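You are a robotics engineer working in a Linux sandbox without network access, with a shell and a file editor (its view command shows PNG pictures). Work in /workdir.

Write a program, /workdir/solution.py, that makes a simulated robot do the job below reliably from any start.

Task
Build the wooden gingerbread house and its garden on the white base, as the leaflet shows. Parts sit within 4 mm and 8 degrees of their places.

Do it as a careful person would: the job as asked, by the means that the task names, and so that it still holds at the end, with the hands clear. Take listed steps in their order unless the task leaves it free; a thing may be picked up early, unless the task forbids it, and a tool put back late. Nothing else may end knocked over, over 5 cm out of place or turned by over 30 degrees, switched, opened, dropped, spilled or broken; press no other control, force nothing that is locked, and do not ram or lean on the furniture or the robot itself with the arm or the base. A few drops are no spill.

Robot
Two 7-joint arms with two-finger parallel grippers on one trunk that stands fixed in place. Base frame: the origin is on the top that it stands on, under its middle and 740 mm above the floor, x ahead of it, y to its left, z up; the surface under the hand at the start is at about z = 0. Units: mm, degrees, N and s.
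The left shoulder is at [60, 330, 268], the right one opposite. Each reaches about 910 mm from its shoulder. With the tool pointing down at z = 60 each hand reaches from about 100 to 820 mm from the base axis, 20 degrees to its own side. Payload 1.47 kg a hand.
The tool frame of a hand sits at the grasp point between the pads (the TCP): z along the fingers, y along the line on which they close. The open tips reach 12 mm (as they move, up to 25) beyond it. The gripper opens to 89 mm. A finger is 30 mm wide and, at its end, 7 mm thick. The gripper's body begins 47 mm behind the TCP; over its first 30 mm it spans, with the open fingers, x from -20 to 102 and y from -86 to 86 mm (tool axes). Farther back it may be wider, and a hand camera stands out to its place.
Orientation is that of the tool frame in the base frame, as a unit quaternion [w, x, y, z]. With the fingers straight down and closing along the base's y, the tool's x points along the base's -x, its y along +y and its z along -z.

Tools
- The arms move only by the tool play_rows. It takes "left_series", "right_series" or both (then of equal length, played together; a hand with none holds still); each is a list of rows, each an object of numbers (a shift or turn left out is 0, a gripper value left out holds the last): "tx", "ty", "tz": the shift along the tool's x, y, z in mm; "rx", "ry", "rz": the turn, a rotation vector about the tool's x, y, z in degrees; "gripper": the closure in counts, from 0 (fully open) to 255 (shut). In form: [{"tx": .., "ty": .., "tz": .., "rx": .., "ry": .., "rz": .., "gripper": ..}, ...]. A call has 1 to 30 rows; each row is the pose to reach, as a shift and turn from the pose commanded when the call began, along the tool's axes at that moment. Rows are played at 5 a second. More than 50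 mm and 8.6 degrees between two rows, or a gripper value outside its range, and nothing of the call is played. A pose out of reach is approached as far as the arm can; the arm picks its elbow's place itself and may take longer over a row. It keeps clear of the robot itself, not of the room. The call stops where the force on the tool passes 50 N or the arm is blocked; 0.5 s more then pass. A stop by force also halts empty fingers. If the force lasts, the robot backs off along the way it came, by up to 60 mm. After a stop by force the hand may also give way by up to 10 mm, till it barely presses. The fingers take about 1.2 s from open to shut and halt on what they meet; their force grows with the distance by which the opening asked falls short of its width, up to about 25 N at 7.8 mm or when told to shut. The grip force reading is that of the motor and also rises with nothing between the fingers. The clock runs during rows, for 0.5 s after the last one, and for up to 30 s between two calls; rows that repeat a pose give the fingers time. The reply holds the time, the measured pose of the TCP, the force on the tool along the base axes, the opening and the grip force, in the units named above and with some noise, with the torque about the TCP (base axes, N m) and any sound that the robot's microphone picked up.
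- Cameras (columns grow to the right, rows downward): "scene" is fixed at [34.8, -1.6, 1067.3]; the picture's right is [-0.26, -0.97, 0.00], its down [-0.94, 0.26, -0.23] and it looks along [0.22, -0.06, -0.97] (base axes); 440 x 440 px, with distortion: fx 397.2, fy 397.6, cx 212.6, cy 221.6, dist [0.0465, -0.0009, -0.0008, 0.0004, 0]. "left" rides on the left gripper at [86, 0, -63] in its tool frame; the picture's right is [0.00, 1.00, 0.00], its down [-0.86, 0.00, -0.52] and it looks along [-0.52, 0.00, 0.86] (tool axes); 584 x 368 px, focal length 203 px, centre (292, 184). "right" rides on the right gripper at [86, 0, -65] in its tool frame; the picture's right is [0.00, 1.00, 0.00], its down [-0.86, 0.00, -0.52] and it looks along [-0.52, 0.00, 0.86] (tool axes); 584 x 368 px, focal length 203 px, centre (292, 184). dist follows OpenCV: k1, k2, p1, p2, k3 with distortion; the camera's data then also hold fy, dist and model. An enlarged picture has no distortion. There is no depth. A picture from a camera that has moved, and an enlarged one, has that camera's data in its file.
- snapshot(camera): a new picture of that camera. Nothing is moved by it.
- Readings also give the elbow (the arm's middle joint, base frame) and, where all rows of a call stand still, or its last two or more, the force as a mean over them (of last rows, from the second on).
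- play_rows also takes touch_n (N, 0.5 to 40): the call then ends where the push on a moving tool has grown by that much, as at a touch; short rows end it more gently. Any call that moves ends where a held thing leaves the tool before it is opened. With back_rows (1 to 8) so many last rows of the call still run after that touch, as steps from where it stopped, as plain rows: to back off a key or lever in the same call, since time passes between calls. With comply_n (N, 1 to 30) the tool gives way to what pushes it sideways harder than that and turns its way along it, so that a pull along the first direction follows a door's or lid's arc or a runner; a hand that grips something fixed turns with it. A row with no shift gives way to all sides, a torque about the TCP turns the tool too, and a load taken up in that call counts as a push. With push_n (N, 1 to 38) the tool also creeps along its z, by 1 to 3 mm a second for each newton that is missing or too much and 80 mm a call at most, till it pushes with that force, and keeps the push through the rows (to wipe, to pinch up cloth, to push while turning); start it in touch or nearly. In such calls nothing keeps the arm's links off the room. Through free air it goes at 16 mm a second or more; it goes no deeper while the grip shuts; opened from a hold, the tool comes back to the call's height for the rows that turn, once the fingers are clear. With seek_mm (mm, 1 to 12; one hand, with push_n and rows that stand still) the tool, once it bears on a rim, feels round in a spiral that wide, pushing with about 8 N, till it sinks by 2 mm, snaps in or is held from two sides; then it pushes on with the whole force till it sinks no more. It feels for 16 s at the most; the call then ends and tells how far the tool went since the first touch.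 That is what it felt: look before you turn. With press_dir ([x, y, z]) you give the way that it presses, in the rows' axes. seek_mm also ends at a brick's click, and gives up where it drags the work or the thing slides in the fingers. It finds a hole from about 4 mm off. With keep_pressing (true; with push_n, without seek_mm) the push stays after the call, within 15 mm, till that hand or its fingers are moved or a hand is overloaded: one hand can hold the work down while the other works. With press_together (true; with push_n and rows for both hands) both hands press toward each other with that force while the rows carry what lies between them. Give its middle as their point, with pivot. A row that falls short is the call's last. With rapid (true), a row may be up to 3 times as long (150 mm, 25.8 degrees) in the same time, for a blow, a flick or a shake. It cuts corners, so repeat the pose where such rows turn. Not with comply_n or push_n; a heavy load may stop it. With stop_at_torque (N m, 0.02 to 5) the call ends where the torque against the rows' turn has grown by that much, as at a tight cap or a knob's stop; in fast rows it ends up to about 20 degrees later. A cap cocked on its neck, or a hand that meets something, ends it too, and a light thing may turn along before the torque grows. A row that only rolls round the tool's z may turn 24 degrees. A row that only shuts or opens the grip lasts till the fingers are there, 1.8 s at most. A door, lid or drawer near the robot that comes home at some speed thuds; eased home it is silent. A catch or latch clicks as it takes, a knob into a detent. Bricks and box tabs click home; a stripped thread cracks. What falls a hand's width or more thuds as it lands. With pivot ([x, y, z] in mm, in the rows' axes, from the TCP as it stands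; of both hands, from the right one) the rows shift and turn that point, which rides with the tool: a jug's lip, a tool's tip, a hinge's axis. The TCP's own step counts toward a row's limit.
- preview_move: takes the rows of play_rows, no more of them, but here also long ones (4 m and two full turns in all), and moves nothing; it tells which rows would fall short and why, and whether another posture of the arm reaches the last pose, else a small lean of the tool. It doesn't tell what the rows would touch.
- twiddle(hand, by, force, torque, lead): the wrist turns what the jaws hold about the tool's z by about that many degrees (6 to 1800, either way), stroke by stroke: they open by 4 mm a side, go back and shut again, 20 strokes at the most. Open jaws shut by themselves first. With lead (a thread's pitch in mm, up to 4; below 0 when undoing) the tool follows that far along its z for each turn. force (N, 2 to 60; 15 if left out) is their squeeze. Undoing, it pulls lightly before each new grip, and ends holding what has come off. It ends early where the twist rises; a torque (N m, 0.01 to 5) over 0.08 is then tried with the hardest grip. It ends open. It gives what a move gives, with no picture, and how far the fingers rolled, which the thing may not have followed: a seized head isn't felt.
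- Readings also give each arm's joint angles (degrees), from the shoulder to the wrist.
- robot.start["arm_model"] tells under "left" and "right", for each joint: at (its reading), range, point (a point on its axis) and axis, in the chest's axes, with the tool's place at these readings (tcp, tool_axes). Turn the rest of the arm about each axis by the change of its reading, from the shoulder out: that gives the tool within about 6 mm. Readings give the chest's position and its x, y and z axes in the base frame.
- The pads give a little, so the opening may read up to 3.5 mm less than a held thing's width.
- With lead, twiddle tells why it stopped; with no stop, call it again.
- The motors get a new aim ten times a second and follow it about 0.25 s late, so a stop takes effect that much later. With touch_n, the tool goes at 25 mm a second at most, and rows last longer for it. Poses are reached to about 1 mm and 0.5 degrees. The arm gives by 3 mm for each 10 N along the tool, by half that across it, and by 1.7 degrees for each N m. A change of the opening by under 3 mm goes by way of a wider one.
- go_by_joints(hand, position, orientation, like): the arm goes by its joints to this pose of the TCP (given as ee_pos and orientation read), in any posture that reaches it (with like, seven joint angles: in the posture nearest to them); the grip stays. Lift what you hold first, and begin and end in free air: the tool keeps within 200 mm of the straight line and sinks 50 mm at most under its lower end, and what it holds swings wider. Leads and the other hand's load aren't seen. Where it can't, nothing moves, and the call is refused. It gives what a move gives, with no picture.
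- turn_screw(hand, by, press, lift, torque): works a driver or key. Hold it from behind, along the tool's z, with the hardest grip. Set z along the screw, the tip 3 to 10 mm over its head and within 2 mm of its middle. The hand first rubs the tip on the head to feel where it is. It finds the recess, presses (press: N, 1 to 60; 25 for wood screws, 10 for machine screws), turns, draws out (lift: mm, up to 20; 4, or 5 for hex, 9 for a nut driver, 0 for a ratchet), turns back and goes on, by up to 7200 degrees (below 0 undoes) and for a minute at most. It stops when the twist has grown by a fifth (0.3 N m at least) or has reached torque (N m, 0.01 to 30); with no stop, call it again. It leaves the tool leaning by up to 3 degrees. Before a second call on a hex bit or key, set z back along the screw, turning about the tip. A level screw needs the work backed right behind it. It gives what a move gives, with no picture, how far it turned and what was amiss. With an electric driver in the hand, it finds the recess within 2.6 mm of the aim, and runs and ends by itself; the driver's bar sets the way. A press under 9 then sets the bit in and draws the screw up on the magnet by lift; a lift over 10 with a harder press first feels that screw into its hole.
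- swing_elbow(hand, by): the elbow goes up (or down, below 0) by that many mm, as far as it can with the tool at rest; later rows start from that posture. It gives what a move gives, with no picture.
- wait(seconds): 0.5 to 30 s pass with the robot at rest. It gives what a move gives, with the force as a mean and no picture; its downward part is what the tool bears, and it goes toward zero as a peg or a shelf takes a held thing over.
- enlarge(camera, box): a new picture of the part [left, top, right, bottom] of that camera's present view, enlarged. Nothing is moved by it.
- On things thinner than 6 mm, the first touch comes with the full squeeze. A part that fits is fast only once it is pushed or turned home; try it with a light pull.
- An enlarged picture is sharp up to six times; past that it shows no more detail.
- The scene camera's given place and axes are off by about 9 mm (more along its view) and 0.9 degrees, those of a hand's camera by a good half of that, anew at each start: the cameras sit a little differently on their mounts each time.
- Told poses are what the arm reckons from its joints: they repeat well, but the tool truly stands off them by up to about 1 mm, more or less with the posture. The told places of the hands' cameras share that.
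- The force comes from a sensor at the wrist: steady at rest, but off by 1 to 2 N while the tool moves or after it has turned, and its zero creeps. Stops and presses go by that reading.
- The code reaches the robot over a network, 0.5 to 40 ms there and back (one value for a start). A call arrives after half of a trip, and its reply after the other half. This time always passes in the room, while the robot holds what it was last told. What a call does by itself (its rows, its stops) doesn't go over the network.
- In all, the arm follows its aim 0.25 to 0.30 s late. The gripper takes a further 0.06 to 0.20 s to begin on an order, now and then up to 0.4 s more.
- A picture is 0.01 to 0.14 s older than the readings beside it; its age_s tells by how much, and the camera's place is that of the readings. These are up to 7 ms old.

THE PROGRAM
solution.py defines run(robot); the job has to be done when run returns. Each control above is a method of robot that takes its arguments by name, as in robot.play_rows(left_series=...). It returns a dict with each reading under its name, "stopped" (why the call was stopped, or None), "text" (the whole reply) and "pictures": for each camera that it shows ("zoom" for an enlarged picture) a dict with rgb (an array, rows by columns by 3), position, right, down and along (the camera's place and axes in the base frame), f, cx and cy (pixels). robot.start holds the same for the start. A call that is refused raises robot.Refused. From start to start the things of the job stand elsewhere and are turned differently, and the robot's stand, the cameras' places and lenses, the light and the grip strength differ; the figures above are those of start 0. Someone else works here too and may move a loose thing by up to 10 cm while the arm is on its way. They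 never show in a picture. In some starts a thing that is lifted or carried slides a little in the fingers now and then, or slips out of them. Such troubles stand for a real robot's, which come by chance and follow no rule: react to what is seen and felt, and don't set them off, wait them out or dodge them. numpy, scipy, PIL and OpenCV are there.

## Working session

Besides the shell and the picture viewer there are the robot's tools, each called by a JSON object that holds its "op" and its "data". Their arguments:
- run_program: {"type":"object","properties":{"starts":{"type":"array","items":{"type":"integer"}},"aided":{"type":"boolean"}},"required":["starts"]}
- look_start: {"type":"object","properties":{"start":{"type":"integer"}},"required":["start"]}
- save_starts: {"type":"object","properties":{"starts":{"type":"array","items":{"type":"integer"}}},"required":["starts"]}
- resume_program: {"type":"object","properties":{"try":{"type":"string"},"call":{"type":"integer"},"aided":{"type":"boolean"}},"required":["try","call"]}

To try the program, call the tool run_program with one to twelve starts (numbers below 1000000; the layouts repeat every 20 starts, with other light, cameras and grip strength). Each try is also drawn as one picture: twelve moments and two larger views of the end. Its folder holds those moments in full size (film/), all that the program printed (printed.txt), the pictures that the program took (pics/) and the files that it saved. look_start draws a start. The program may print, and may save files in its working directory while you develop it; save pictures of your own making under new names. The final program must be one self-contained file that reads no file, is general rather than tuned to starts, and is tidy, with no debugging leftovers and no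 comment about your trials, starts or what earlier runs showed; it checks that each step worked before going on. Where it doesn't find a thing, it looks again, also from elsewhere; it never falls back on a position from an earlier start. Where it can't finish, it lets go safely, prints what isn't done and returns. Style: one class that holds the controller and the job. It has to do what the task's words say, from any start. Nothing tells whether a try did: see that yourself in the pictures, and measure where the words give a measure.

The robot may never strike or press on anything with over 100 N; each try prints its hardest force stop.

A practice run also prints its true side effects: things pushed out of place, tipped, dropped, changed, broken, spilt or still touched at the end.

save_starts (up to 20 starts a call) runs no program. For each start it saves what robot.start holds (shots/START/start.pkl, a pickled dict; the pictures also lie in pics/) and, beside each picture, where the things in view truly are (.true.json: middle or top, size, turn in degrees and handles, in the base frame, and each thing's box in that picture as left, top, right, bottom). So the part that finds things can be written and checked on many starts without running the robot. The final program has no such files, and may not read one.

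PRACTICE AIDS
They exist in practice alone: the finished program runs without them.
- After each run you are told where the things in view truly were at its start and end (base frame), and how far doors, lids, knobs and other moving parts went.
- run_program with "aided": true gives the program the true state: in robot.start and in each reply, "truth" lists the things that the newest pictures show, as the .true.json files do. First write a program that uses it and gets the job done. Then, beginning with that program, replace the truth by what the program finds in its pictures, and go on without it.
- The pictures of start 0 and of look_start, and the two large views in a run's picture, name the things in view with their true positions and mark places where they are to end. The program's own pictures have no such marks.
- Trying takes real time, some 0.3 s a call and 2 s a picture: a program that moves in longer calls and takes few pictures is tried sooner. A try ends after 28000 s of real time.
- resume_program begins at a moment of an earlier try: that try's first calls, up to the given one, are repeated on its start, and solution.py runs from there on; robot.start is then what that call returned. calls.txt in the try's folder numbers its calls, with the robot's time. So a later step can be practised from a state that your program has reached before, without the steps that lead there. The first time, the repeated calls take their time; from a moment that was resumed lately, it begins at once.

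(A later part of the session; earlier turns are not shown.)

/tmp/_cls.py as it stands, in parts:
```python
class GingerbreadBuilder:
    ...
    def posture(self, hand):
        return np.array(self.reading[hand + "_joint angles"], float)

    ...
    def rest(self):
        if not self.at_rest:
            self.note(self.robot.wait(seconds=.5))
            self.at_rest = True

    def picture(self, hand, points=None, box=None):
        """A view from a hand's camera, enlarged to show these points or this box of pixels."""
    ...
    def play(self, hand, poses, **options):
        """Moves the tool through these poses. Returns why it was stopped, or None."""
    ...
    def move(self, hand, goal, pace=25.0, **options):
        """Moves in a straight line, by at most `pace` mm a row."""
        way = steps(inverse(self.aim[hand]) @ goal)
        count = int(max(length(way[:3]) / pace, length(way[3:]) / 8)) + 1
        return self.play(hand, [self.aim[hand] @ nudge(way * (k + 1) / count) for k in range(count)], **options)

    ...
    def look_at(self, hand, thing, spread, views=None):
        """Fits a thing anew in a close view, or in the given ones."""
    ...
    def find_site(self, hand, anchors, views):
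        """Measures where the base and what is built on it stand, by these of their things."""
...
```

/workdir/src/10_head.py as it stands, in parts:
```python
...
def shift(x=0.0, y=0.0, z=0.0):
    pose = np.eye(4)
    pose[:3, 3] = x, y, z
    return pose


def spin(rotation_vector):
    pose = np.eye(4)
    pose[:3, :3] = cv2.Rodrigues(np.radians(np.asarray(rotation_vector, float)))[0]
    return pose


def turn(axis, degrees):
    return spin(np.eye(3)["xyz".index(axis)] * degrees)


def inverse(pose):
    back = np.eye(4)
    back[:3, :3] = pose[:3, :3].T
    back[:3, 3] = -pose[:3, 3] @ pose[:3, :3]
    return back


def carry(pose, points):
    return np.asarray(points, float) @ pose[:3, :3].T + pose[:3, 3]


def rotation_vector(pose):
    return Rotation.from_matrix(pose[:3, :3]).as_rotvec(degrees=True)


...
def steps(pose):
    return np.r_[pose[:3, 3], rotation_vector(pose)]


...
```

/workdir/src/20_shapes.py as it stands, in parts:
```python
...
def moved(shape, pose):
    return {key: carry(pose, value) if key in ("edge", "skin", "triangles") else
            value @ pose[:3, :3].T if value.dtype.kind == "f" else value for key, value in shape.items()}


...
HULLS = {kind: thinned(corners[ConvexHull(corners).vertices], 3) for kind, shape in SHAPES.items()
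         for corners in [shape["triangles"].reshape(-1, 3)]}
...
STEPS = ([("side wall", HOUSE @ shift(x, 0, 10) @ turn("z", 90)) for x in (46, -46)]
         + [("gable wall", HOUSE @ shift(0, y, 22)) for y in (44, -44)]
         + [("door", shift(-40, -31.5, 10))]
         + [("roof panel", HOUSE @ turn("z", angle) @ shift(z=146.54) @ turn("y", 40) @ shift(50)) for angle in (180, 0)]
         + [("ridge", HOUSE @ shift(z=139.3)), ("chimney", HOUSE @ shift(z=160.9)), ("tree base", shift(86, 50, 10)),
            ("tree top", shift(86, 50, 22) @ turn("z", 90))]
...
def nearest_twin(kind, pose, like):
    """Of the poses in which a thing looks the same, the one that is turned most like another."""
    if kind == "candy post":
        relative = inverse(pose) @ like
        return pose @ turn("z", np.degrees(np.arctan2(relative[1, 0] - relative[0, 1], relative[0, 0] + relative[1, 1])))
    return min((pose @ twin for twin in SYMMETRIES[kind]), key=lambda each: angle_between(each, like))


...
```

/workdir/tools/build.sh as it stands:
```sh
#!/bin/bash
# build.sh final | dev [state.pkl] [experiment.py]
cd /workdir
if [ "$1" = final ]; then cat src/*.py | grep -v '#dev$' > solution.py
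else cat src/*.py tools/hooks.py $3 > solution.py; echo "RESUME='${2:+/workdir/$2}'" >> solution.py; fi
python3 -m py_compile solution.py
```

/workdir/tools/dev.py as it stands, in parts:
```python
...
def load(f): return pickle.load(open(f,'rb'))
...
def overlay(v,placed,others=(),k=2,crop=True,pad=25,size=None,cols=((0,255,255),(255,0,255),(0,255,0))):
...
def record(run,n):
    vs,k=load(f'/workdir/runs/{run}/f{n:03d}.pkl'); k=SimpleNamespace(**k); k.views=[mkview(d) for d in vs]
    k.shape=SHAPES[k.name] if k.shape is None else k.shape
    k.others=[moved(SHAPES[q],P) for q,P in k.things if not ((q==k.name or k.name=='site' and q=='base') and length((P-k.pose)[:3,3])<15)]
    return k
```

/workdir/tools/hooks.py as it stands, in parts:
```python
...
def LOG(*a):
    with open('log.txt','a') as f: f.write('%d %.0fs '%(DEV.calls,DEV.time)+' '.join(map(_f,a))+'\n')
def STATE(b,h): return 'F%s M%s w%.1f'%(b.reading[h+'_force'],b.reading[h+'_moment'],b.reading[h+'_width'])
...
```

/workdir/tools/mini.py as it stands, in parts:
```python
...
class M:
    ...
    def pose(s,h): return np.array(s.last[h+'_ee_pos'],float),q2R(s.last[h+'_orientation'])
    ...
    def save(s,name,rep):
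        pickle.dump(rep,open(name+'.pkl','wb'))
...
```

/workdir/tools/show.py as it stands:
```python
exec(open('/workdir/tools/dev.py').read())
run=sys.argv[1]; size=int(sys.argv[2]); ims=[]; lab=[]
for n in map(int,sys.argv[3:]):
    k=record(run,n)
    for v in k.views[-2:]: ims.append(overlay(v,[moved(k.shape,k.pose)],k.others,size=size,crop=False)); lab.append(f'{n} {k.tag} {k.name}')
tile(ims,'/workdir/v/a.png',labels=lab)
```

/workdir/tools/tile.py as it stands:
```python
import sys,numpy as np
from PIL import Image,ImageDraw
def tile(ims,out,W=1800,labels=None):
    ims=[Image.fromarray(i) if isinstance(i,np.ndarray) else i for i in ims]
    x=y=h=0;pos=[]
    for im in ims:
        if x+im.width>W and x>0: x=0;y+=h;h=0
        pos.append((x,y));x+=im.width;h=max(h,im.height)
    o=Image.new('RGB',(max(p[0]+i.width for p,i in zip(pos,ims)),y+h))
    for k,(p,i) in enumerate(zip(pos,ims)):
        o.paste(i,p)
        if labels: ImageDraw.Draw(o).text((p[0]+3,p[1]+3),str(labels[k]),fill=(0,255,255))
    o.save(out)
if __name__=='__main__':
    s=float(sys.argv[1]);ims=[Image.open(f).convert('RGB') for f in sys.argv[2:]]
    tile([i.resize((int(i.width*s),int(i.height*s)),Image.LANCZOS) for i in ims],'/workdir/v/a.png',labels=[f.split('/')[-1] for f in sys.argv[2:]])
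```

View /workdir/v/a.png

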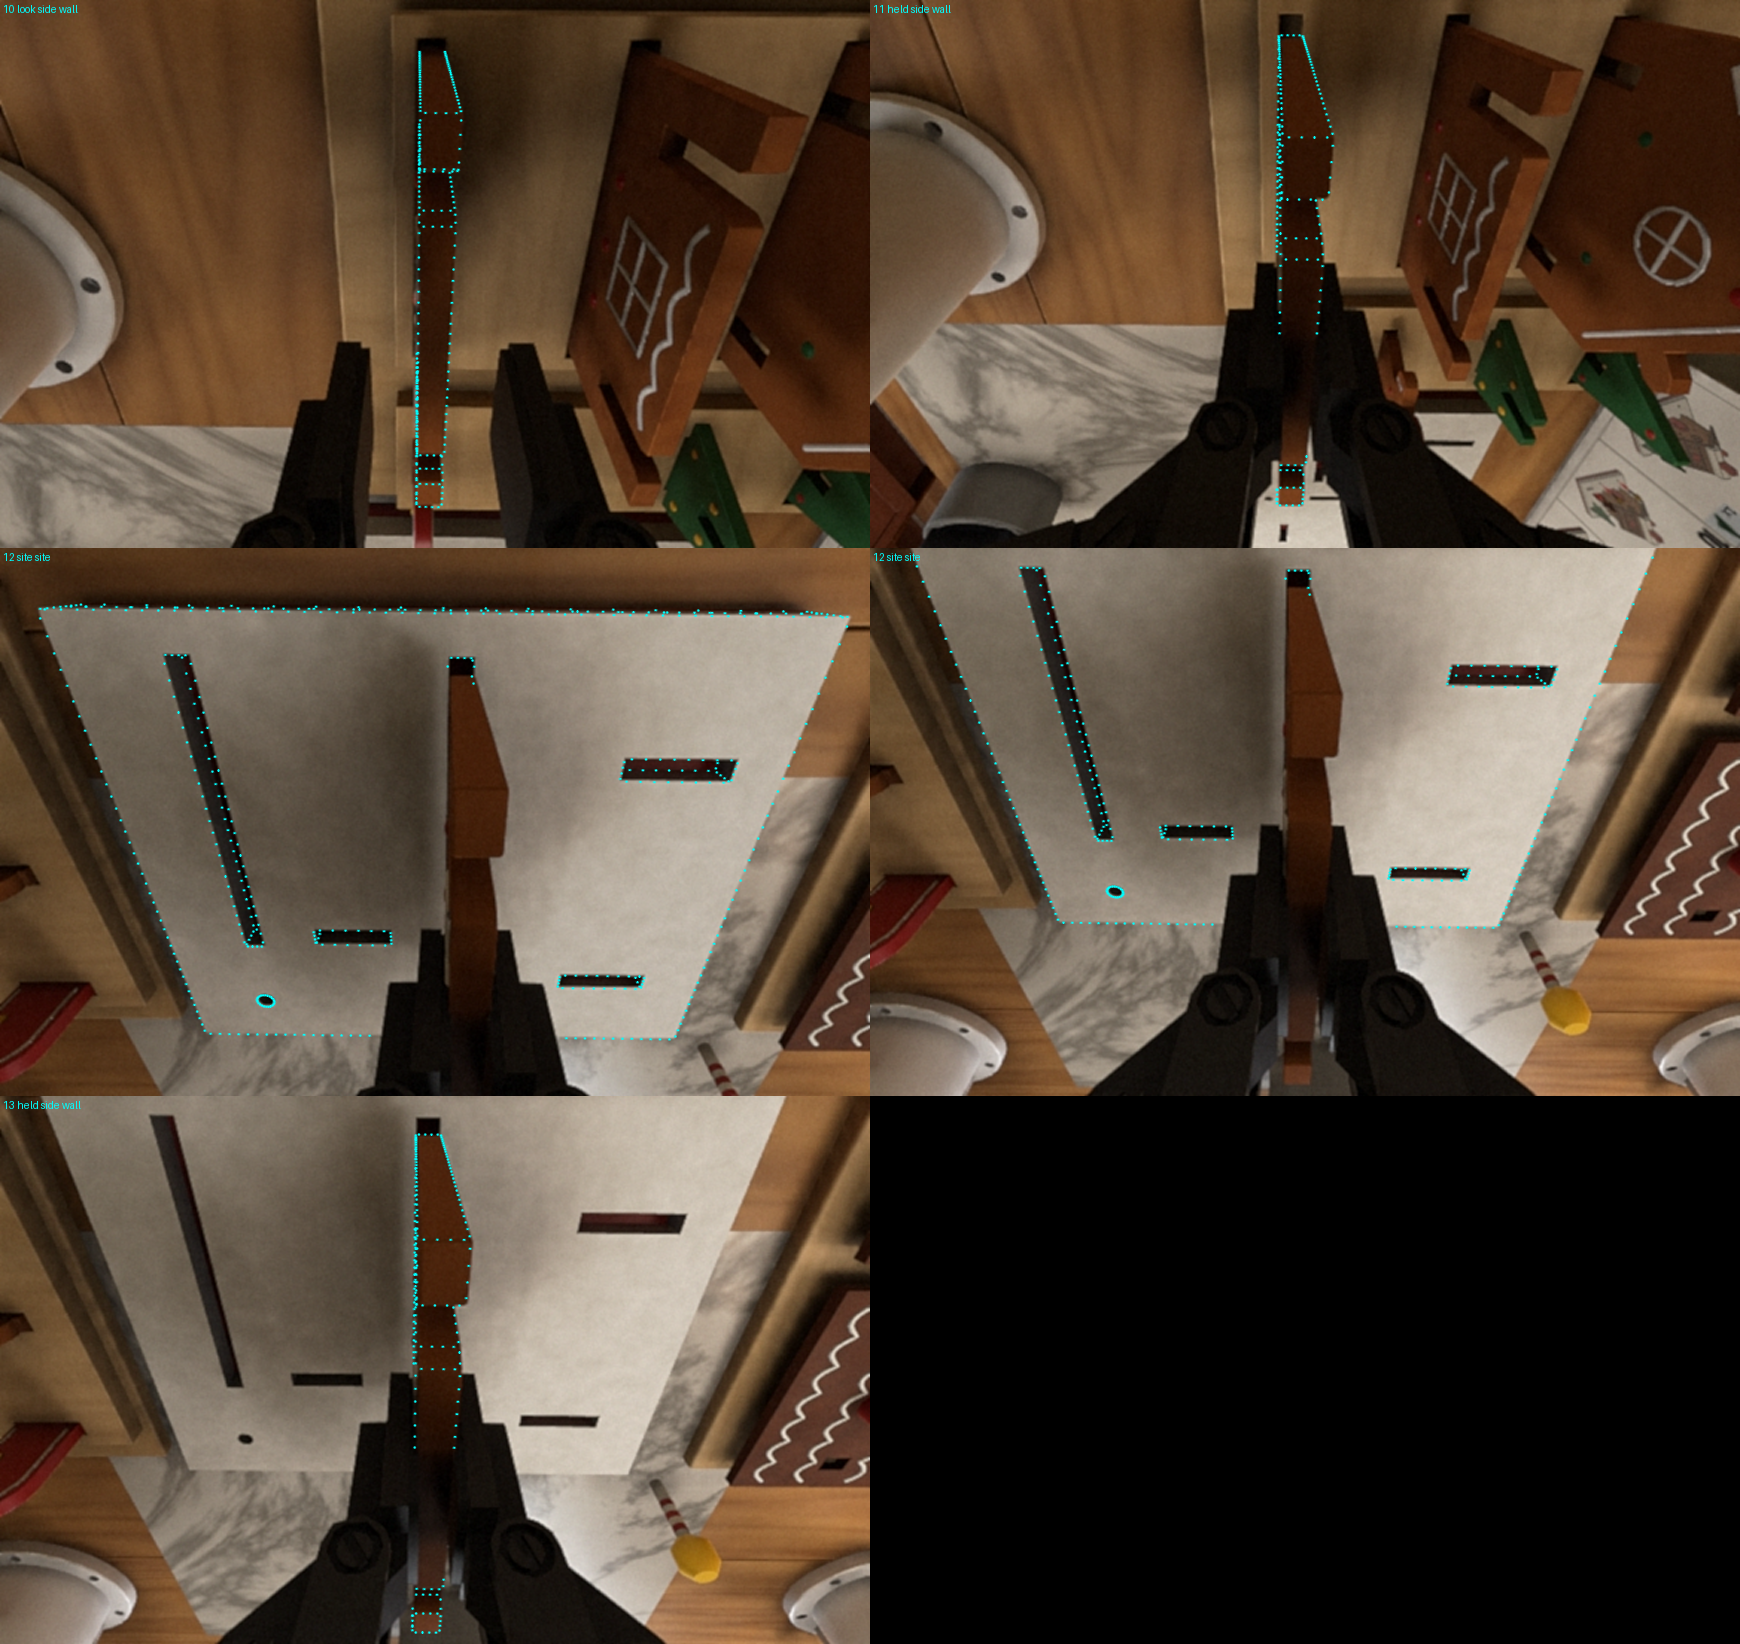

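```bash
cd /workdir && cat > /tmp/a.py <<'E'
exec(open('/workdir/tools/dev.py').read())
ims=[]
for n in (11,13):
    k=record('012_start11',n); v=k.views[-1]
    print(n,v.focal,v.centre,steps(inverse(k.tool['left'])@k.pose@turn('x',180)), np.sqrt(np.diag(k.doubt)), steps(inverse(k.tool['left'])@v.told))
    v.raw=(255*(v.raw/255.)**.55).astype(np.uint8)
    ims.append(overlay(v,[moved(k.shape,k.pose)],k.others,size=1400,pad=40))
Image.fromarray(np.hstack([i[:1380] for i in ims])).save('/workdir/v/a.png')
E
python3 /tmp/a.py
```

```text
11 278.8 [271.8 137.2] [ 0.71  0.24 87.39  0.24  0.57  0.39] [0.61 0.17 0.6  0.16 0.42 0.19] [ 86.97   0.74 -65.08 -24.58 -24.34  87.62]
13 296.2 [275.4 144.6] [-0.31  0.81 87.66 -0.18  0.09  0.31] [0.34 0.16 0.41 0.16 0.26 0.18] [ 86.97   0.74 -65.08 -24.58 -24.34  87.62]
```

View /workdir/v/a.png

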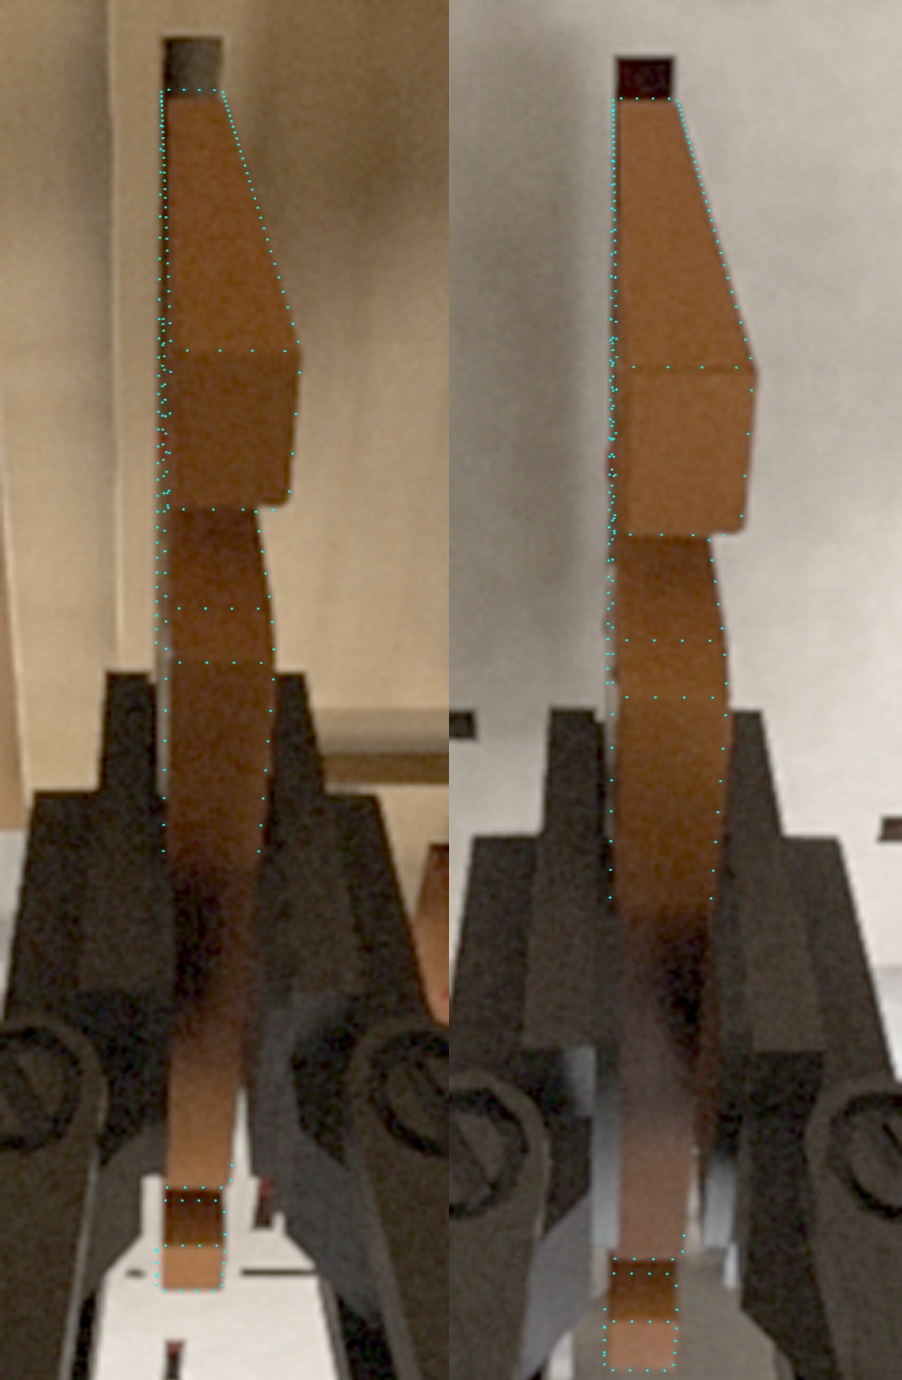

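```bash
cd /workdir && cat > /tmp/a.py <<'E'
exec(open('/workdir/tools/dev.py').read())
ims=[]
for n,i in ((11,-1),(12,0),(13,-1)):
    k=record('012_start11',n); v=k.views[i]
    print(n,v.focal,v.centre, steps(inverse(v.told)@v.pose))
    g=np.stack(np.meshgrid(np.arange(-.25,.35,.001),np.arange(-.5,.8,.001)),-1)
    im=cv2.remap(v.raw,(v.centre+v.focal*g).astype(np.float32),None,cv2.INTER_CUBIC)
    im=(255*(im/255.)**.55).astype(np.uint8); im[:,::50]=im[:,::50]//2+100; im[::50]=im[::50]//2+100
    ims.append(im)
Image.fromarray(np.hstack(ims)).save('/workdir/v/a.png')
E
python3 /tmp/a.py; sed -n 62,80p runs/012_start11/calls.txt | cut -c1-200; ls runs/012_start11/pics | tail; cat runs/012_start11/pics/$(ls runs/012_start11/pics | grep json | tail -1)
```

```text
11 278.8 [271.8 137.2] [-4.55 -1.25  2.61 -0.19 -0.35 -0.14]
12 316.2 [296.8 212. ] [-4.55 -1.25  2.61 -0.19 -0.35 -0.14]
13 296.2 [275.4 144.6] [-4.55 -1.25  2.61 -0.19 -0.35 -0.14]
62 94.5 s play_rows
63 97.7 s play_rows
64 99.3 s play_rows
65 100.3 s wait
66 101.9 s play_rows
67 102.9 s play_rows
68 103.9 s wait
69 104.0 s enlarge
70 105.2 s go_by_joints
71 107.0 s go_by_joints
72 108.0 s go_by_joints
73 109.3 s play_rows
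74 110.4 s wait
75 110.4 s enlarge
76 110.5 s enlarge
77 111.8 s play_rows
78 112.8 s wait
79 113.6 s play_rows
80 114.6 s wait
066_zoom.json
066_zoom.png
071_zoom.json
071_zoom.png
081_zoom.json
081_zoom.png
088_zoom.json
088_zoom.png
089_zoom.json
089_zoom.png
{"position": [439.5, 31.6, 188.0], "right": [-0.0092, -1.0, -0.0007], "down": [-0.8484, 0.0075, 0.5294], "along": [-0.5294, 0.0055, -0.8483], "f": 296.2, "cx": 275.9, "cy": 145.1, "age_s": 0.023}
```

View /workdir/v/a.png

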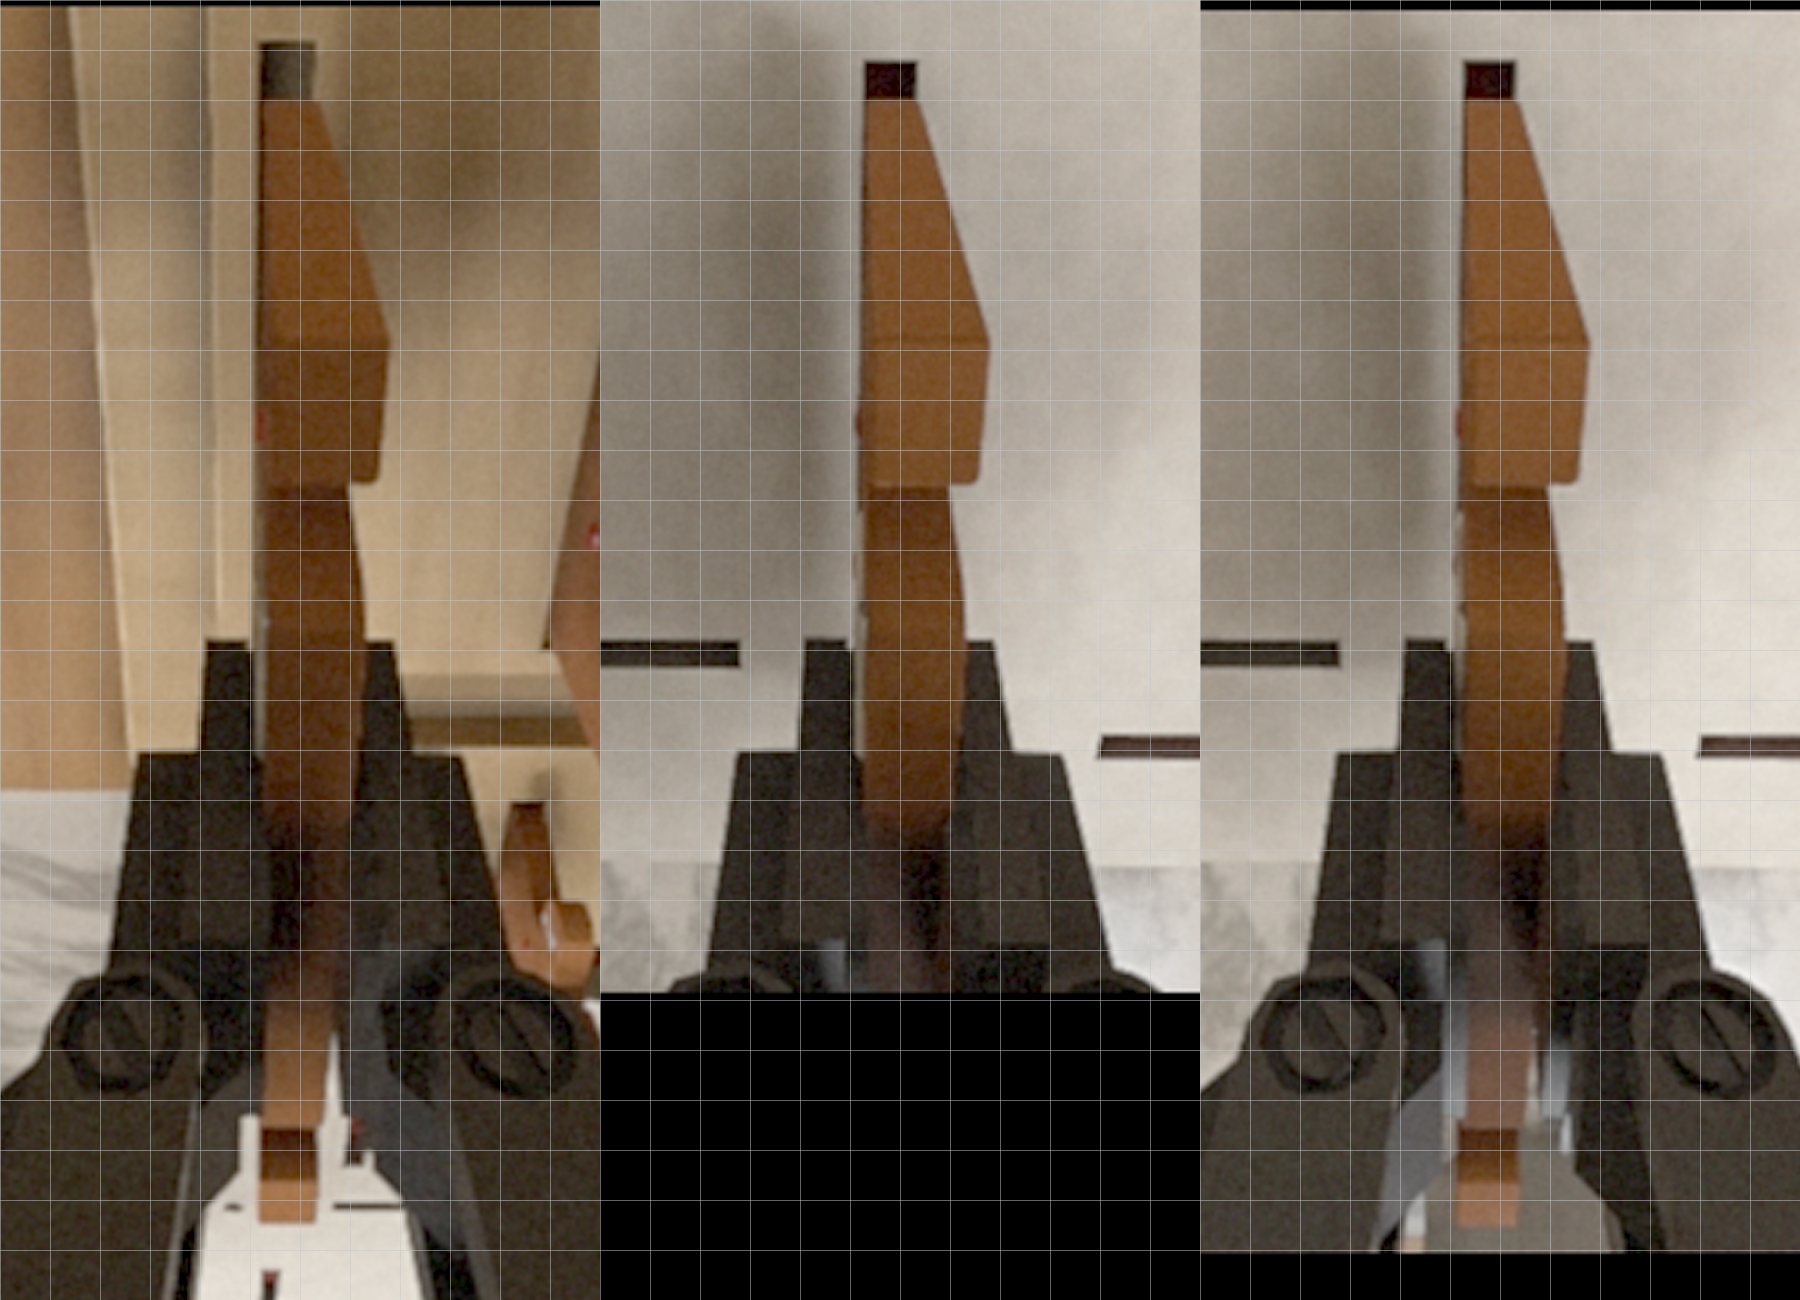

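```bash
cd /workdir && python3 -c "
import pickle
v,t=pickle.load(open('data/s11.pkl','rb'))
for x in t[:4]: print(x)
"
cat > /tmp/e1.py <<'E'
def experiment(b):
    h='left'; P=b.aim[h]
    for up in (6,3):
        for k in range(7):
            T=P@shift(.15*k,-.1*k,0)@turn('z',.05*k)
            b.play(h,[T@shift(z=-up),T@shift(z=-up),T]); m0=steps(inverse(T)@b.tool[h]); b.rest()
            LOG('land',up,k,m0[:3],steps(inverse(T)@b.tool[h]))
    for k in range(7):
        T=P@shift(.15*k,-.1*k,0)@turn('z',.05*k)
        b.play(h,[T@turn('z',3),T]); m0=steps(inverse(T)@b.tool[h]); b.rest()
        LOG('twist',k,m0[:3],steps(inverse(T)@b.tool[h]))
    for d in ((4,0,0),(-4,0,0),(0,4,0),(0,-4,0),(0,0,4),(0,0,-4)):
        T=P
        b.play(h,[T@shift(*d),T@shift(*d),T]); m0=steps(inverse(T)@b.tool[h]); b.rest()
        LOG('dir',d,m0[:3],steps(inverse(T)@b.tool[h]),b.posture(h))
E
tools/build.sh dev runs/012_start11/state76.pkl /tmp/e1.py
```

```text
{'name': 'snow base', 'centre': [328.0, 39.0, 11.0], 'size': [250.0, 200.0, 22.0], 'yaw': -91.0, 'tilt': 0, 'foot_top_z': [0.0, 22.0]}
{'name': 'side wall', 'centre': [330.0, 368.0, 54.0], 'size': [124.0, 8.0, 88.0], 'yaw': -90.0, 'tilt': 0, 'foot_top_z': [10.0, 98.0]}
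{'name': 'side wall', 'centre': [262.0, 367.0, 54.0], 'size': [124.0, 8.0, 88.0], 'yaw': -90.0, 'tilt': 0, 'foot_top_z': [10.0, 98.0]}
{'name': 'gable wall', 'centre': [466.0, 369.0, 72.0], 'size': [130.0, 8.0, 124.0], 'yaw': -90.0, 'tilt': 0, 'foot_top_z': [10.0, 135.0]}
```

{"op": "resume_program", "data": {"try": "012_start11", "call": 76}}

```text
start 11: the program ran to its end; ended at 170 s after 55 calls; force stops 0; side effects: house side is still touched; picture: runs/014_start11/film.png
truly, at the start (base frame, mm): snow base middle [328.0, 39.0, 11.0], turned -91.0 degrees; side wall middle [330.0, 368.0, 54.0], turned -90.0 degrees; side wall middle [262.0, 367.0, 54.0], turned -90.0 degrees; gable wall middle [466.0, 369.0, 72.0], turned -90.0 degrees; gable wall middle [398.0, 368.0, 72.0], turned -90.0 degrees; roof panel middle [285.0, -192.0, 33.0], turned -90.0 degrees; roof panel middle [425.0, -192.0, 33.0], turned -90.0 degrees; icing ridge middle [411.0, -334.0, 29.0], turned -2.0 degrees; chimney middle [488.0, -314.0, 26.0], turned -173.0 degrees; toy door middle [263.0, 230.0, 42.0], turned -90.0 degrees; tree base middle [399.0, 231.0, 43.0], turned -90.0 degrees; tree top middle [467.0, 232.0, 51.0], turned -90.0 degrees; cookie figure middle [331.0, 231.0, 50.0], turned -90.0 degrees; candy post middle [207.0, -288.0, 30.0], turned -172.0 degrees; candy post middle [191.0, -121.0, 30.0], turned 19.0 degrees; gingerbread house leaflet middle [621.0, 16.0, 133.0], turned -89.0 degrees
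truly, at the end (base frame, mm): snow base middle [328.0, 39.0, 11.0], turned -91.0 degrees; side wall middle [330.0, 368.0, 54.0], turned -90.0 degrees; side wall middle [350.0, 32.0, 81.0], turned 179.0 degrees; gable wall middle [466.0, 369.0, 72.0], turned -90.0 degrees; gable wall middle [398.0, 368.0, 72.0], turned -90.0 degrees; roof panel middle [285.0, -192.0, 33.0], turned -90.0 degrees; roof panel middle [425.0, -192.0, 33.0], turned -90.0 degrees; icing ridge middle [411.0, -334.0, 29.0], turned -2.0 degrees; chimney middle [488.0, -314.0, 26.0], turned -173.0 degrees; toy door middle [263.0, 230.0, 42.0], turned -90.0 degrees; tree base middle [399.0, 231.0, 43.0], turned -90.0 degrees; tree top middle [467.0, 232.0, 51.0], turned -90.0 degrees; cookie figure middle [331.0, 231.0, 50.0], turned -90.0 degrees; candy post middle [207.0, -288.0, 30.0], turned -172.0 degrees; candy post middle [191.0, -121.0, 30.0], turned 19.0 degrees; gingerbread house leaflet middle [621.0, 16.0, 133.0], turned -89.0 degrees
```

```bash
cd /workdir && cat runs/014*/log.txt
```

```text
79 114s land 6 0 [-0.32 0.10 -0.26] [-0.32 0.00 -0.16 0.15 -0.16 -0.26]
81 116s land 6 1 [0.43 -0.21 -0.17] [0.32 -0.21 -0.27 0.15 -0.16 -0.31]
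83 118s land 6 2 [0.37 -0.01 -0.47] [0.27 -0.01 -0.57 0.15 -0.16 -0.36]
85 120s land 6 3 [0.02 -0.11 -0.17] [-0.08 -0.21 -0.37 0.15 -0.05 0.16]
87 123s land 6 4 [0.08 0.19 -0.27] [-0.02 0.09 -0.27 0.15 -0.05 0.11]
89 125s land 6 5 [-0.07 0.29 -0.17] [-0.17 0.19 -0.17 0.15 -0.05 0.06]
91 127s land 6 6 [-0.42 0.29 -0.07] [-0.52 0.19 -0.07 0.15 -0.05 0.01]
93 129s land 3 0 [-0.23 -0.10 -0.56] [-0.03 -0.30 -0.56 0.03 -0.05 -0.26]
95 132s land 3 1 [-0.07 -0.10 -0.17] [-0.17 -0.10 -0.16 0.03 -0.05 -0.31]
97 134s land 3 2 [-0.22 -0.00 -0.17] [-0.42 -0.00 -0.06 0.03 -0.05 -0.36]
99 136s land 3 3 [-0.47 0.20 -0.26] [-0.57 0.10 0.04 0.04 -0.05 0.16]
101 138s land 3 4 [-0.62 0.30 -0.26] [-0.52 0.40 -0.36 0.04 -0.05 0.11]
103 140s land 3 5 [-0.97 0.30 0.04] [-0.97 0.30 -0.06 0.04 -0.05 0.06]
105 143s land 3 6 [-0.63 -0.11 0.13] [-0.82 -0.00 0.03 0.04 -0.05 0.01]
107 145s twist 0 [-0.92 -0.09 -0.45] [-0.83 -0.29 -0.35 0.03 -0.05 0.08]
109 147s twist 1 [-0.97 -0.19 0.05] [-0.97 -0.19 -0.05 0.04 -0.05 0.15]
111 149s twist 2 [-1.02 0.11 0.25] [-1.02 0.01 0.25 0.04 -0.05 0.10]
113 151s twist 3 [-0.28 -0.00 -0.47] [-0.37 -0.00 -0.27 0.04 -0.05 0.16]
115 153s twist 4 [-0.72 0.30 0.14] [-0.72 0.30 0.04 0.04 -0.05 0.23]
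117 155s twist 5 [-1.08 0.01 -0.56] [-0.98 0.11 -0.56 0.04 0.07 0.06]
119 157s twist 6 [-1.22 0.21 -0.16] [-1.12 0.21 -0.26 0.04 0.07 0.01]
121 159s dir (4, 0, 0) [-1.02 -0.19 0.15] [-0.82 -0.19 0.15 0.03 0.07 -0.15] [40.00 -0.90 5.20 136.50 1.10 44.70 43.80]
123 161s dir (-4, 0, 0) [-0.72 -0.09 -0.25] [-0.72 -0.09 -0.25 0.03 0.07 -0.15] [39.90 -0.90 5.30 136.50 1.10 44.80 43.90]
125 163s dir (0, 4, 0) [-0.71 0.10 0.15] [-0.71 0.30 0.15 0.03 0.07 -0.15] [39.90 -0.80 5.30 136.40 1.10 44.80 43.90]
127 166s dir (0, -4, 0) [-0.61 0.30 0.15] [-0.61 0.20 0.15 0.03 0.07 -0.15] [39.90 -0.80 5.40 136.40 1.10 44.80 43.90]
129 168s dir (0, 0, 4) [-0.72 0.11 -0.25] [-0.72 0.11 -0.15 0.03 0.07 -0.15] [39.80 -0.90 5.40 136.50 1.10 44.80 43.90]
131 170s dir (0, 0, -4) [-0.82 0.11 -0.35] [-0.92 0.01 -0.25 0.03 0.07 -0.15] [39.80 -0.90 5.50 136.50 1.10 44.80 43.90]
131 170s end, real 83 s
```

```bash
cd /workdir && cat > /tmp/e1.py <<'E'
def experiment(b):
    h='left'; part=b.held[h]; goal=nearest_twin(part.kind,b.base.pose@STEPS[0][1],b.tool[h]@part.in_hand)
    grasp=inverse(part.in_hand)
    def at(x,y,z,t): return goal@shift(62+x,4+y,12+z)@spin((-6*t,2*t,0))@shift(-62,-4,0)@grasp
    def log(tag,st):
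        P=inverse(goal)@b.tool[h]@part.in_hand
        LOG(tag,bool(st),carry(P,(62,4,0))-(62,4,12),rotation_vector(P),STATE(b,h))
    def look():
        f=b.look_at(h,part,(1.5,.7,1.5,.6,2,.6))
    for ex,ey in ((0,0),(1,1),(-1,-1),(1,-1),(-1,1)):
        b.move(h,at(-2+ex,-2+ey,4,1),8); b.rest(); log('above',0)
        log('touch',b.move(h,at(-2+ex,-2+ey,-3,1),.5,touch_n=2))
        z=carry(inverse(goal)@b.tool[h]@part.in_hand,(62,4,0))[2]-12
        log('press',b.move(h,at(-2+ex,-2+ey,z-.8,1),.5))
        log('slide',b.move(h,at(1.5+ex,1.5+ey,z-.8,1),.7))
        log('sink',b.move(h,at(1.5+ex,1.5+ey,-4,.5),1,touch_n=8))
        log('level',b.move(h,at(ex,ey,-6,0),1,touch_n=8))
        log('home',b.move(h,at(ex,ey,-15,0),.7,touch_n=8))
        look()
        b.move(h,shift(z=26)@b.aim[h],4)
        look()
        b.find_site(h,[b.base],[b.picture(h, carry(b.base.pose, HULLS["base"]))])
        goal=nearest_twin(part.kind,b.base.pose@STEPS[0][1],b.tool[h]@part.in_hand)
E
tools/build.sh dev runs/012_start11/state76.pkl /tmp/e1.py
```

```text
(no output)
```

{"op": "resume_program", "data": {"try": "012_start11", "call": 76}}

```text
start 11: the program ran to its end; ended at 210 s after 71 calls; force stops 0; side effects: house side is still touched; picture: runs/015_start11/film.png
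truly, at the start (base frame, mm): snow base middle [328.0, 39.0, 11.0], turned -91.0 degrees; side wall middle [330.0, 368.0, 54.0], turned -90.0 degrees; side wall middle [262.0, 367.0, 54.0], turned -90.0 degrees; gable wall middle [466.0, 369.0, 72.0], turned -90.0 degrees; gable wall middle [398.0, 368.0, 72.0], turned -90.0 degrees; roof panel middle [285.0, -192.0, 33.0], turned -90.0 degrees; roof panel middle [425.0, -192.0, 33.0], turned -90.0 degrees; icing ridge middle [411.0, -334.0, 29.0], turned -2.0 degrees; chimney middle [488.0, -314.0, 26.0], turned -173.0 degrees; toy door middle [263.0, 230.0, 42.0], turned -90.0 degrees; tree base middle [399.0, 231.0, 43.0], turned -90.0 degrees; tree top middle [467.0, 232.0, 51.0], turned -90.0 degrees; cookie figure middle [331.0, 231.0, 50.0], turned -90.0 degrees; candy post middle [207.0, -288.0, 30.0], turned -172.0 degrees; candy post middle [191.0, -121.0, 30.0], turned 19.0 degrees; gingerbread house leaflet middle [621.0, 16.0, 133.0], turned -89.0 degrees
truly, at the end (base frame, mm): snow base middle [328.0, 39.0, 11.0], turned -91.0 degrees; side wall middle [330.0, 368.0, 54.0], turned -90.0 degrees; side wall middle [354.0, 36.0, 92.0], turned 179.0 degrees; gable wall middle [466.0, 369.0, 72.0], turned -90.0 degrees; gable wall middle [398.0, 368.0, 72.0], turned -90.0 degrees; roof panel middle [285.0, -192.0, 33.0], turned -90.0 degrees; roof panel middle [425.0, -192.0, 33.0], turned -90.0 degrees; icing ridge middle [411.0, -334.0, 29.0], turned -2.0 degrees; chimney middle [488.0, -314.0, 26.0], turned -173.0 degrees; toy door middle [263.0, 230.0, 42.0], turned -90.0 degrees; tree base middle [399.0, 231.0, 43.0], turned -90.0 degrees; tree top middle [467.0, 232.0, 51.0], turned -90.0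 degrees; cookie figure middle [331.0, 231.0, 50.0], turned -90.0 degrees; candy post middle [207.0, -288.0, 30.0], turned -172.0 degrees; candy post middle [191.0, -121.0, 30.0], turned 19.0 degrees; gingerbread house leaflet middle [621.0, 16.0, 133.0], turned -89.0 degrees
```

```bash
cd /workdir && cat runs/015*/log.txt
```

```text
79 114s above False [-1.60 -1.58 4.29] [-5.77 1.95 0.08] F[0.1, 0.0, -0.5] M[-0.01, 0.01, -0.01] w8.2
80 117s touch False [-1.92 -1.58 -2.91] [-5.77 1.95 0.08] F[-0.2, 0.2, -0.5] M[-0.04, -0.04, 0.0] w8.2
81 118s press False [-1.72 -1.76 -3.70] [-5.89 1.94 0.08] F[0.1, 0.0, -0.8] M[-0.01, 0.0, 0.0] w8.2
82 120s slide False [1.03 -0.13 -2.46] [-6.12 1.94 -0.26] F[-2.5, -2.2, 3.0] M[-0.2, 0.07, -0.15] w8.2
83 122s sink False [1.42 0.22 -2.27] [-3.35 1.17 0.08] F[-2.1, -1.3, 4.2] M[-0.23, 0.12, 0.05] w8.2
84 124s level False [1.01 -0.52 -2.76] [-0.24 -0.39 0.18] F[-1.3, -1.6, 4.8] M[-0.11, -0.08, -0.03] w8.2
85 127s home False [1.22 -0.78 -12.19] [-0.36 0.18 0.18] F[0.5, -1.5, 4.5] M[-0.16, 0.16, -0.02] w8.2
87 128s #1 held side wall 0.64(0.72 0.66) n158 [-0.71 0.21 -0.09 -0.12 0.49 0.13]
90 132s #2 held side wall 0.70(0.79 0.65) n145 [-0.30 0.27 -0.39 -0.11 0.70 -0.08]
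91 132s #3 site site 0.72(0.72 0.95) n463 [-0.78 0.22 -0.17 0.01 -0.01 0.09]
93 134s above False [-1.26 -1.46 4.18] [-6.11 1.96 -0.13] F[-0.3, 0.3, -0.5] M[-0.04, -0.04, 0.0] w8.2
94 137s touch False [-0.22 -1.52 -2.06] [-6.22 1.73 -0.24] F[-0.3, -0.1, 1.1] M[-0.09, -0.08, -0.02] w8.2
95 138s press False [-0.23 -1.42 -2.06] [-6.22 1.73 -0.24] F[-0.1, -0.7, 1.0] M[-0.11, -0.1, -0.05] w8.2
96 140s slide False [1.69 -0.23 -1.74] [-6.68 1.96 -0.35] F[-2.6, -3.1, 2.5] M[-0.27, 0.06, -0.2] w8.2
97 142s sink False [3.54 1.72 -1.11] [-3.45 0.61 -0.25] F[-1.5, -1.0, 4.3] M[-0.11, -0.07, -0.05] w8.2
98 144s level False [4.49 1.79 -0.56] [-0.12 -0.15 0.09] F[1.2, 1.6, 8.9] M[0.16, 0.11, 0.06] w8.2
99 147s home True [4.95 1.80 -4.83] [-0.00 -0.26 0.20] F[-0.4, 0.2, -0.3] M[-0.04, -0.06, -0.01] w8.2
101 148s #4 held side wall 0.53(0.55 0.74) n178 [-1.54 0.37 -1.50 0.44 1.07 0.06]
104 151s #5 held side wall 0.59(0.63 0.72) n148 [-0.75 0.35 0.17 -0.16 -0.89 -0.18]
105 151s #6 site site 0.70(0.70 0.95) n459 [-0.02 -0.15 0.14 0.04 -0.05 -0.02]
107 153s above False [0.62 -2.52 4.68] [-5.94 1.88 0.02] F[-0.1, -0.2, -0.4] M[0.04, -0.03, 0.0] w8.2
108 157s touch False [0.69 -2.41 -2.32] [-5.94 1.88 0.02] F[0.2, 0.3, -0.6] M[-0.05, 0.03, 0.0] w8.2
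109 158s press False [0.69 -2.41 -2.22] [-5.94 1.88 0.02] F[0.3, 0.1, -0.3] M[-0.02, 0.03, 0.0] w8.2
110 160s slide False [3.85 0.15 -2.03] [-5.94 1.88 0.02] F[0.2, 0.6, -0.3] M[-0.09, 0.02, 0.0] w8.2
111 162s sink False [4.50 0.18 -3.01] [-2.94 0.54 0.00] F[-0.1, -0.1, -0.7] M[0.03, 0.0, 0.0] w8.2
112 164s level False [3.37 -1.40 -5.04] [-0.18 -0.23 0.11] F[-0.1, -0.2, -0.2] M[0.02, -0.01, 0.0] w8.2
113 166s home True [3.10 -1.23 -6.59] [-0.30 -0.46 0.34] F[-0.4, -0.4, -0.2] M[-0.09, -0.04, 0.0] w8.2
115 167s #7 held side wall 0.50(0.54 0.70) n161 [-0.66 0.20 -0.66 -0.00 0.42 -0.12]
118 170s #8 held side wall 0.53(0.56 0.73) n158 [-0.73 0.29 -0.05 -0.10 -0.07 -0.14]
119 170s #9 site site 0.71(0.71 0.94) n460 [-0.12 0.39 -0.33 -0.02 -0.02 -0.01]
121 172s above False [3.16 -2.99 4.71] [-6.26 1.52 0.14] F[0.1, 0.0, -0.7] M[0.0, 0.01, 0.0] w8.2
122 176s touch False [3.34 -2.88 -2.29] [-6.26 1.52 0.14] F[0.1, -0.1, -0.7] M[0.02, 0.02, 0.0] w8.2
123 177s press False [3.34 -2.88 -2.19] [-6.26 1.52 0.14] F[-0.1, 0.2, -0.6] M[-0.02, -0.01, 0.01] w8.2
124 179s slide False [7.08 0.49 -2.60] [-6.26 1.52 0.14] F[-0.3, 0.0, -0.7] M[0.0, -0.04, 0.0] w8.2
125 181s sink False [6.13 -0.12 -3.57] [-3.27 0.63 0.01] F[0.1, 0.2, -0.6] M[-0.03, 0.01, 0.01] w8.2
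126 183s level False [5.27 -1.62 -6.30] [-0.39 -0.25 0.12] F[0.1, -0.1, -0.8] M[0.03, 0.01, 0.01] w8.2
127 186s home False [5.19 -2.04 -11.33] [-0.39 -0.59 0.00] F[-2.5, 0.1, 5.2] M[-0.02, -0.15, 0.0] w8.2
129 187s #10 held side wall 0.53(0.55 0.75) n163 [0.18 0.18 1.18 -0.49 0.46 -0.09]
132 190s #11 held side wall 0.56(0.60 0.71) n221 [0.56 0.40 0.71 -0.59 0.89 -0.20]
133 190s #12 site site 0.68(0.68 0.94) n455 [-0.00 -0.59 0.10 0.00 0.02 0.04]
135 192s above False [0.77 -1.18 4.37] [-6.17 1.87 -0.13] F[0.2, 0.1, -0.5] M[-0.01, 0.02, -0.01] w8.2
136 196s touch False [0.85 -1.37 -2.73] [-6.17 1.87 -0.13] F[-0.3, 0.1, -0.6] M[-0.02, -0.04, 0.01] w8.2
137 197s press False [0.75 -1.27 -3.13] [-6.17 1.87 -0.13] F[-0.2, 0.3, -0.2] M[-0.03, -0.03, 0.01] w8.2
138 199s slide False [4.19 2.41 -3.94] [-6.17 1.86 -0.02] F[-0.5, 0.0, -0.4] M[0.01, -0.07, 0.01] w8.2
139 201s sink False [4.71 1.98 -2.98] [-3.06 0.75 -0.26] F[0.3, 0.9, 2.7] M[0.08, 0.27, -0.06] w8.2
140 203s level False [3.94 0.31 -3.48] [-0.30 -0.25 -0.15] F[0.8, 0.6, 3.7] M[0.08, 0.17, -0.04] w8.2
141 206s home True [3.98 -0.09 -7.33] [-0.29 -0.48 -0.15] F[-0.5, 0.2, 0.9] M[0.01, -0.05, 0.01] w8.2
143 207s #13 held side wall 0.39(0.42 0.72) n166 [-0.28 0.29 -0.18 0.03 -0.20 -0.19]
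146 210s #14 held side wall 0.56(0.59 0.72) n232 [-1.00 0.44 -0.15 -0.44 -1.21 -0.26]
147 210s #15 site site 0.70(0.70 0.95) n462 [0.09 0.28 0.07 0.01 0.00 -0.04]
147 210s end, real 156 s
```

```bash
cd /workdir && python3 tools/show.py 015_start11 800 1 4 5 10 13 14; sed -n 77,100p runs/015_start11/calls.txt | cut -c1-400
```

```text
77 111.5 s wait
78 112.5 s play_rows
79 113.5 s wait
80 116.9 s play_rows
81 118.1 s play_rows
82 120.2 s play_rows
83 122.0 s play_rows
84 124.2 s play_rows
85 127.4 s play_rows
86 128.4 s wait
87 128.5 s enlarge
88 130.5 s play_rows
89 131.6 s wait
90 131.6 s enlarge
91 131.7 s enlarge
92 132.8 s play_rows
93 133.8 s wait
94 137.2 s play_rows
95 137.9 s play_rows
96 140.1 s play_rows
97 141.9 s play_rows
98 144.1 s play_rows
99 147.1 s play_rows
100 148.1 s wait
```

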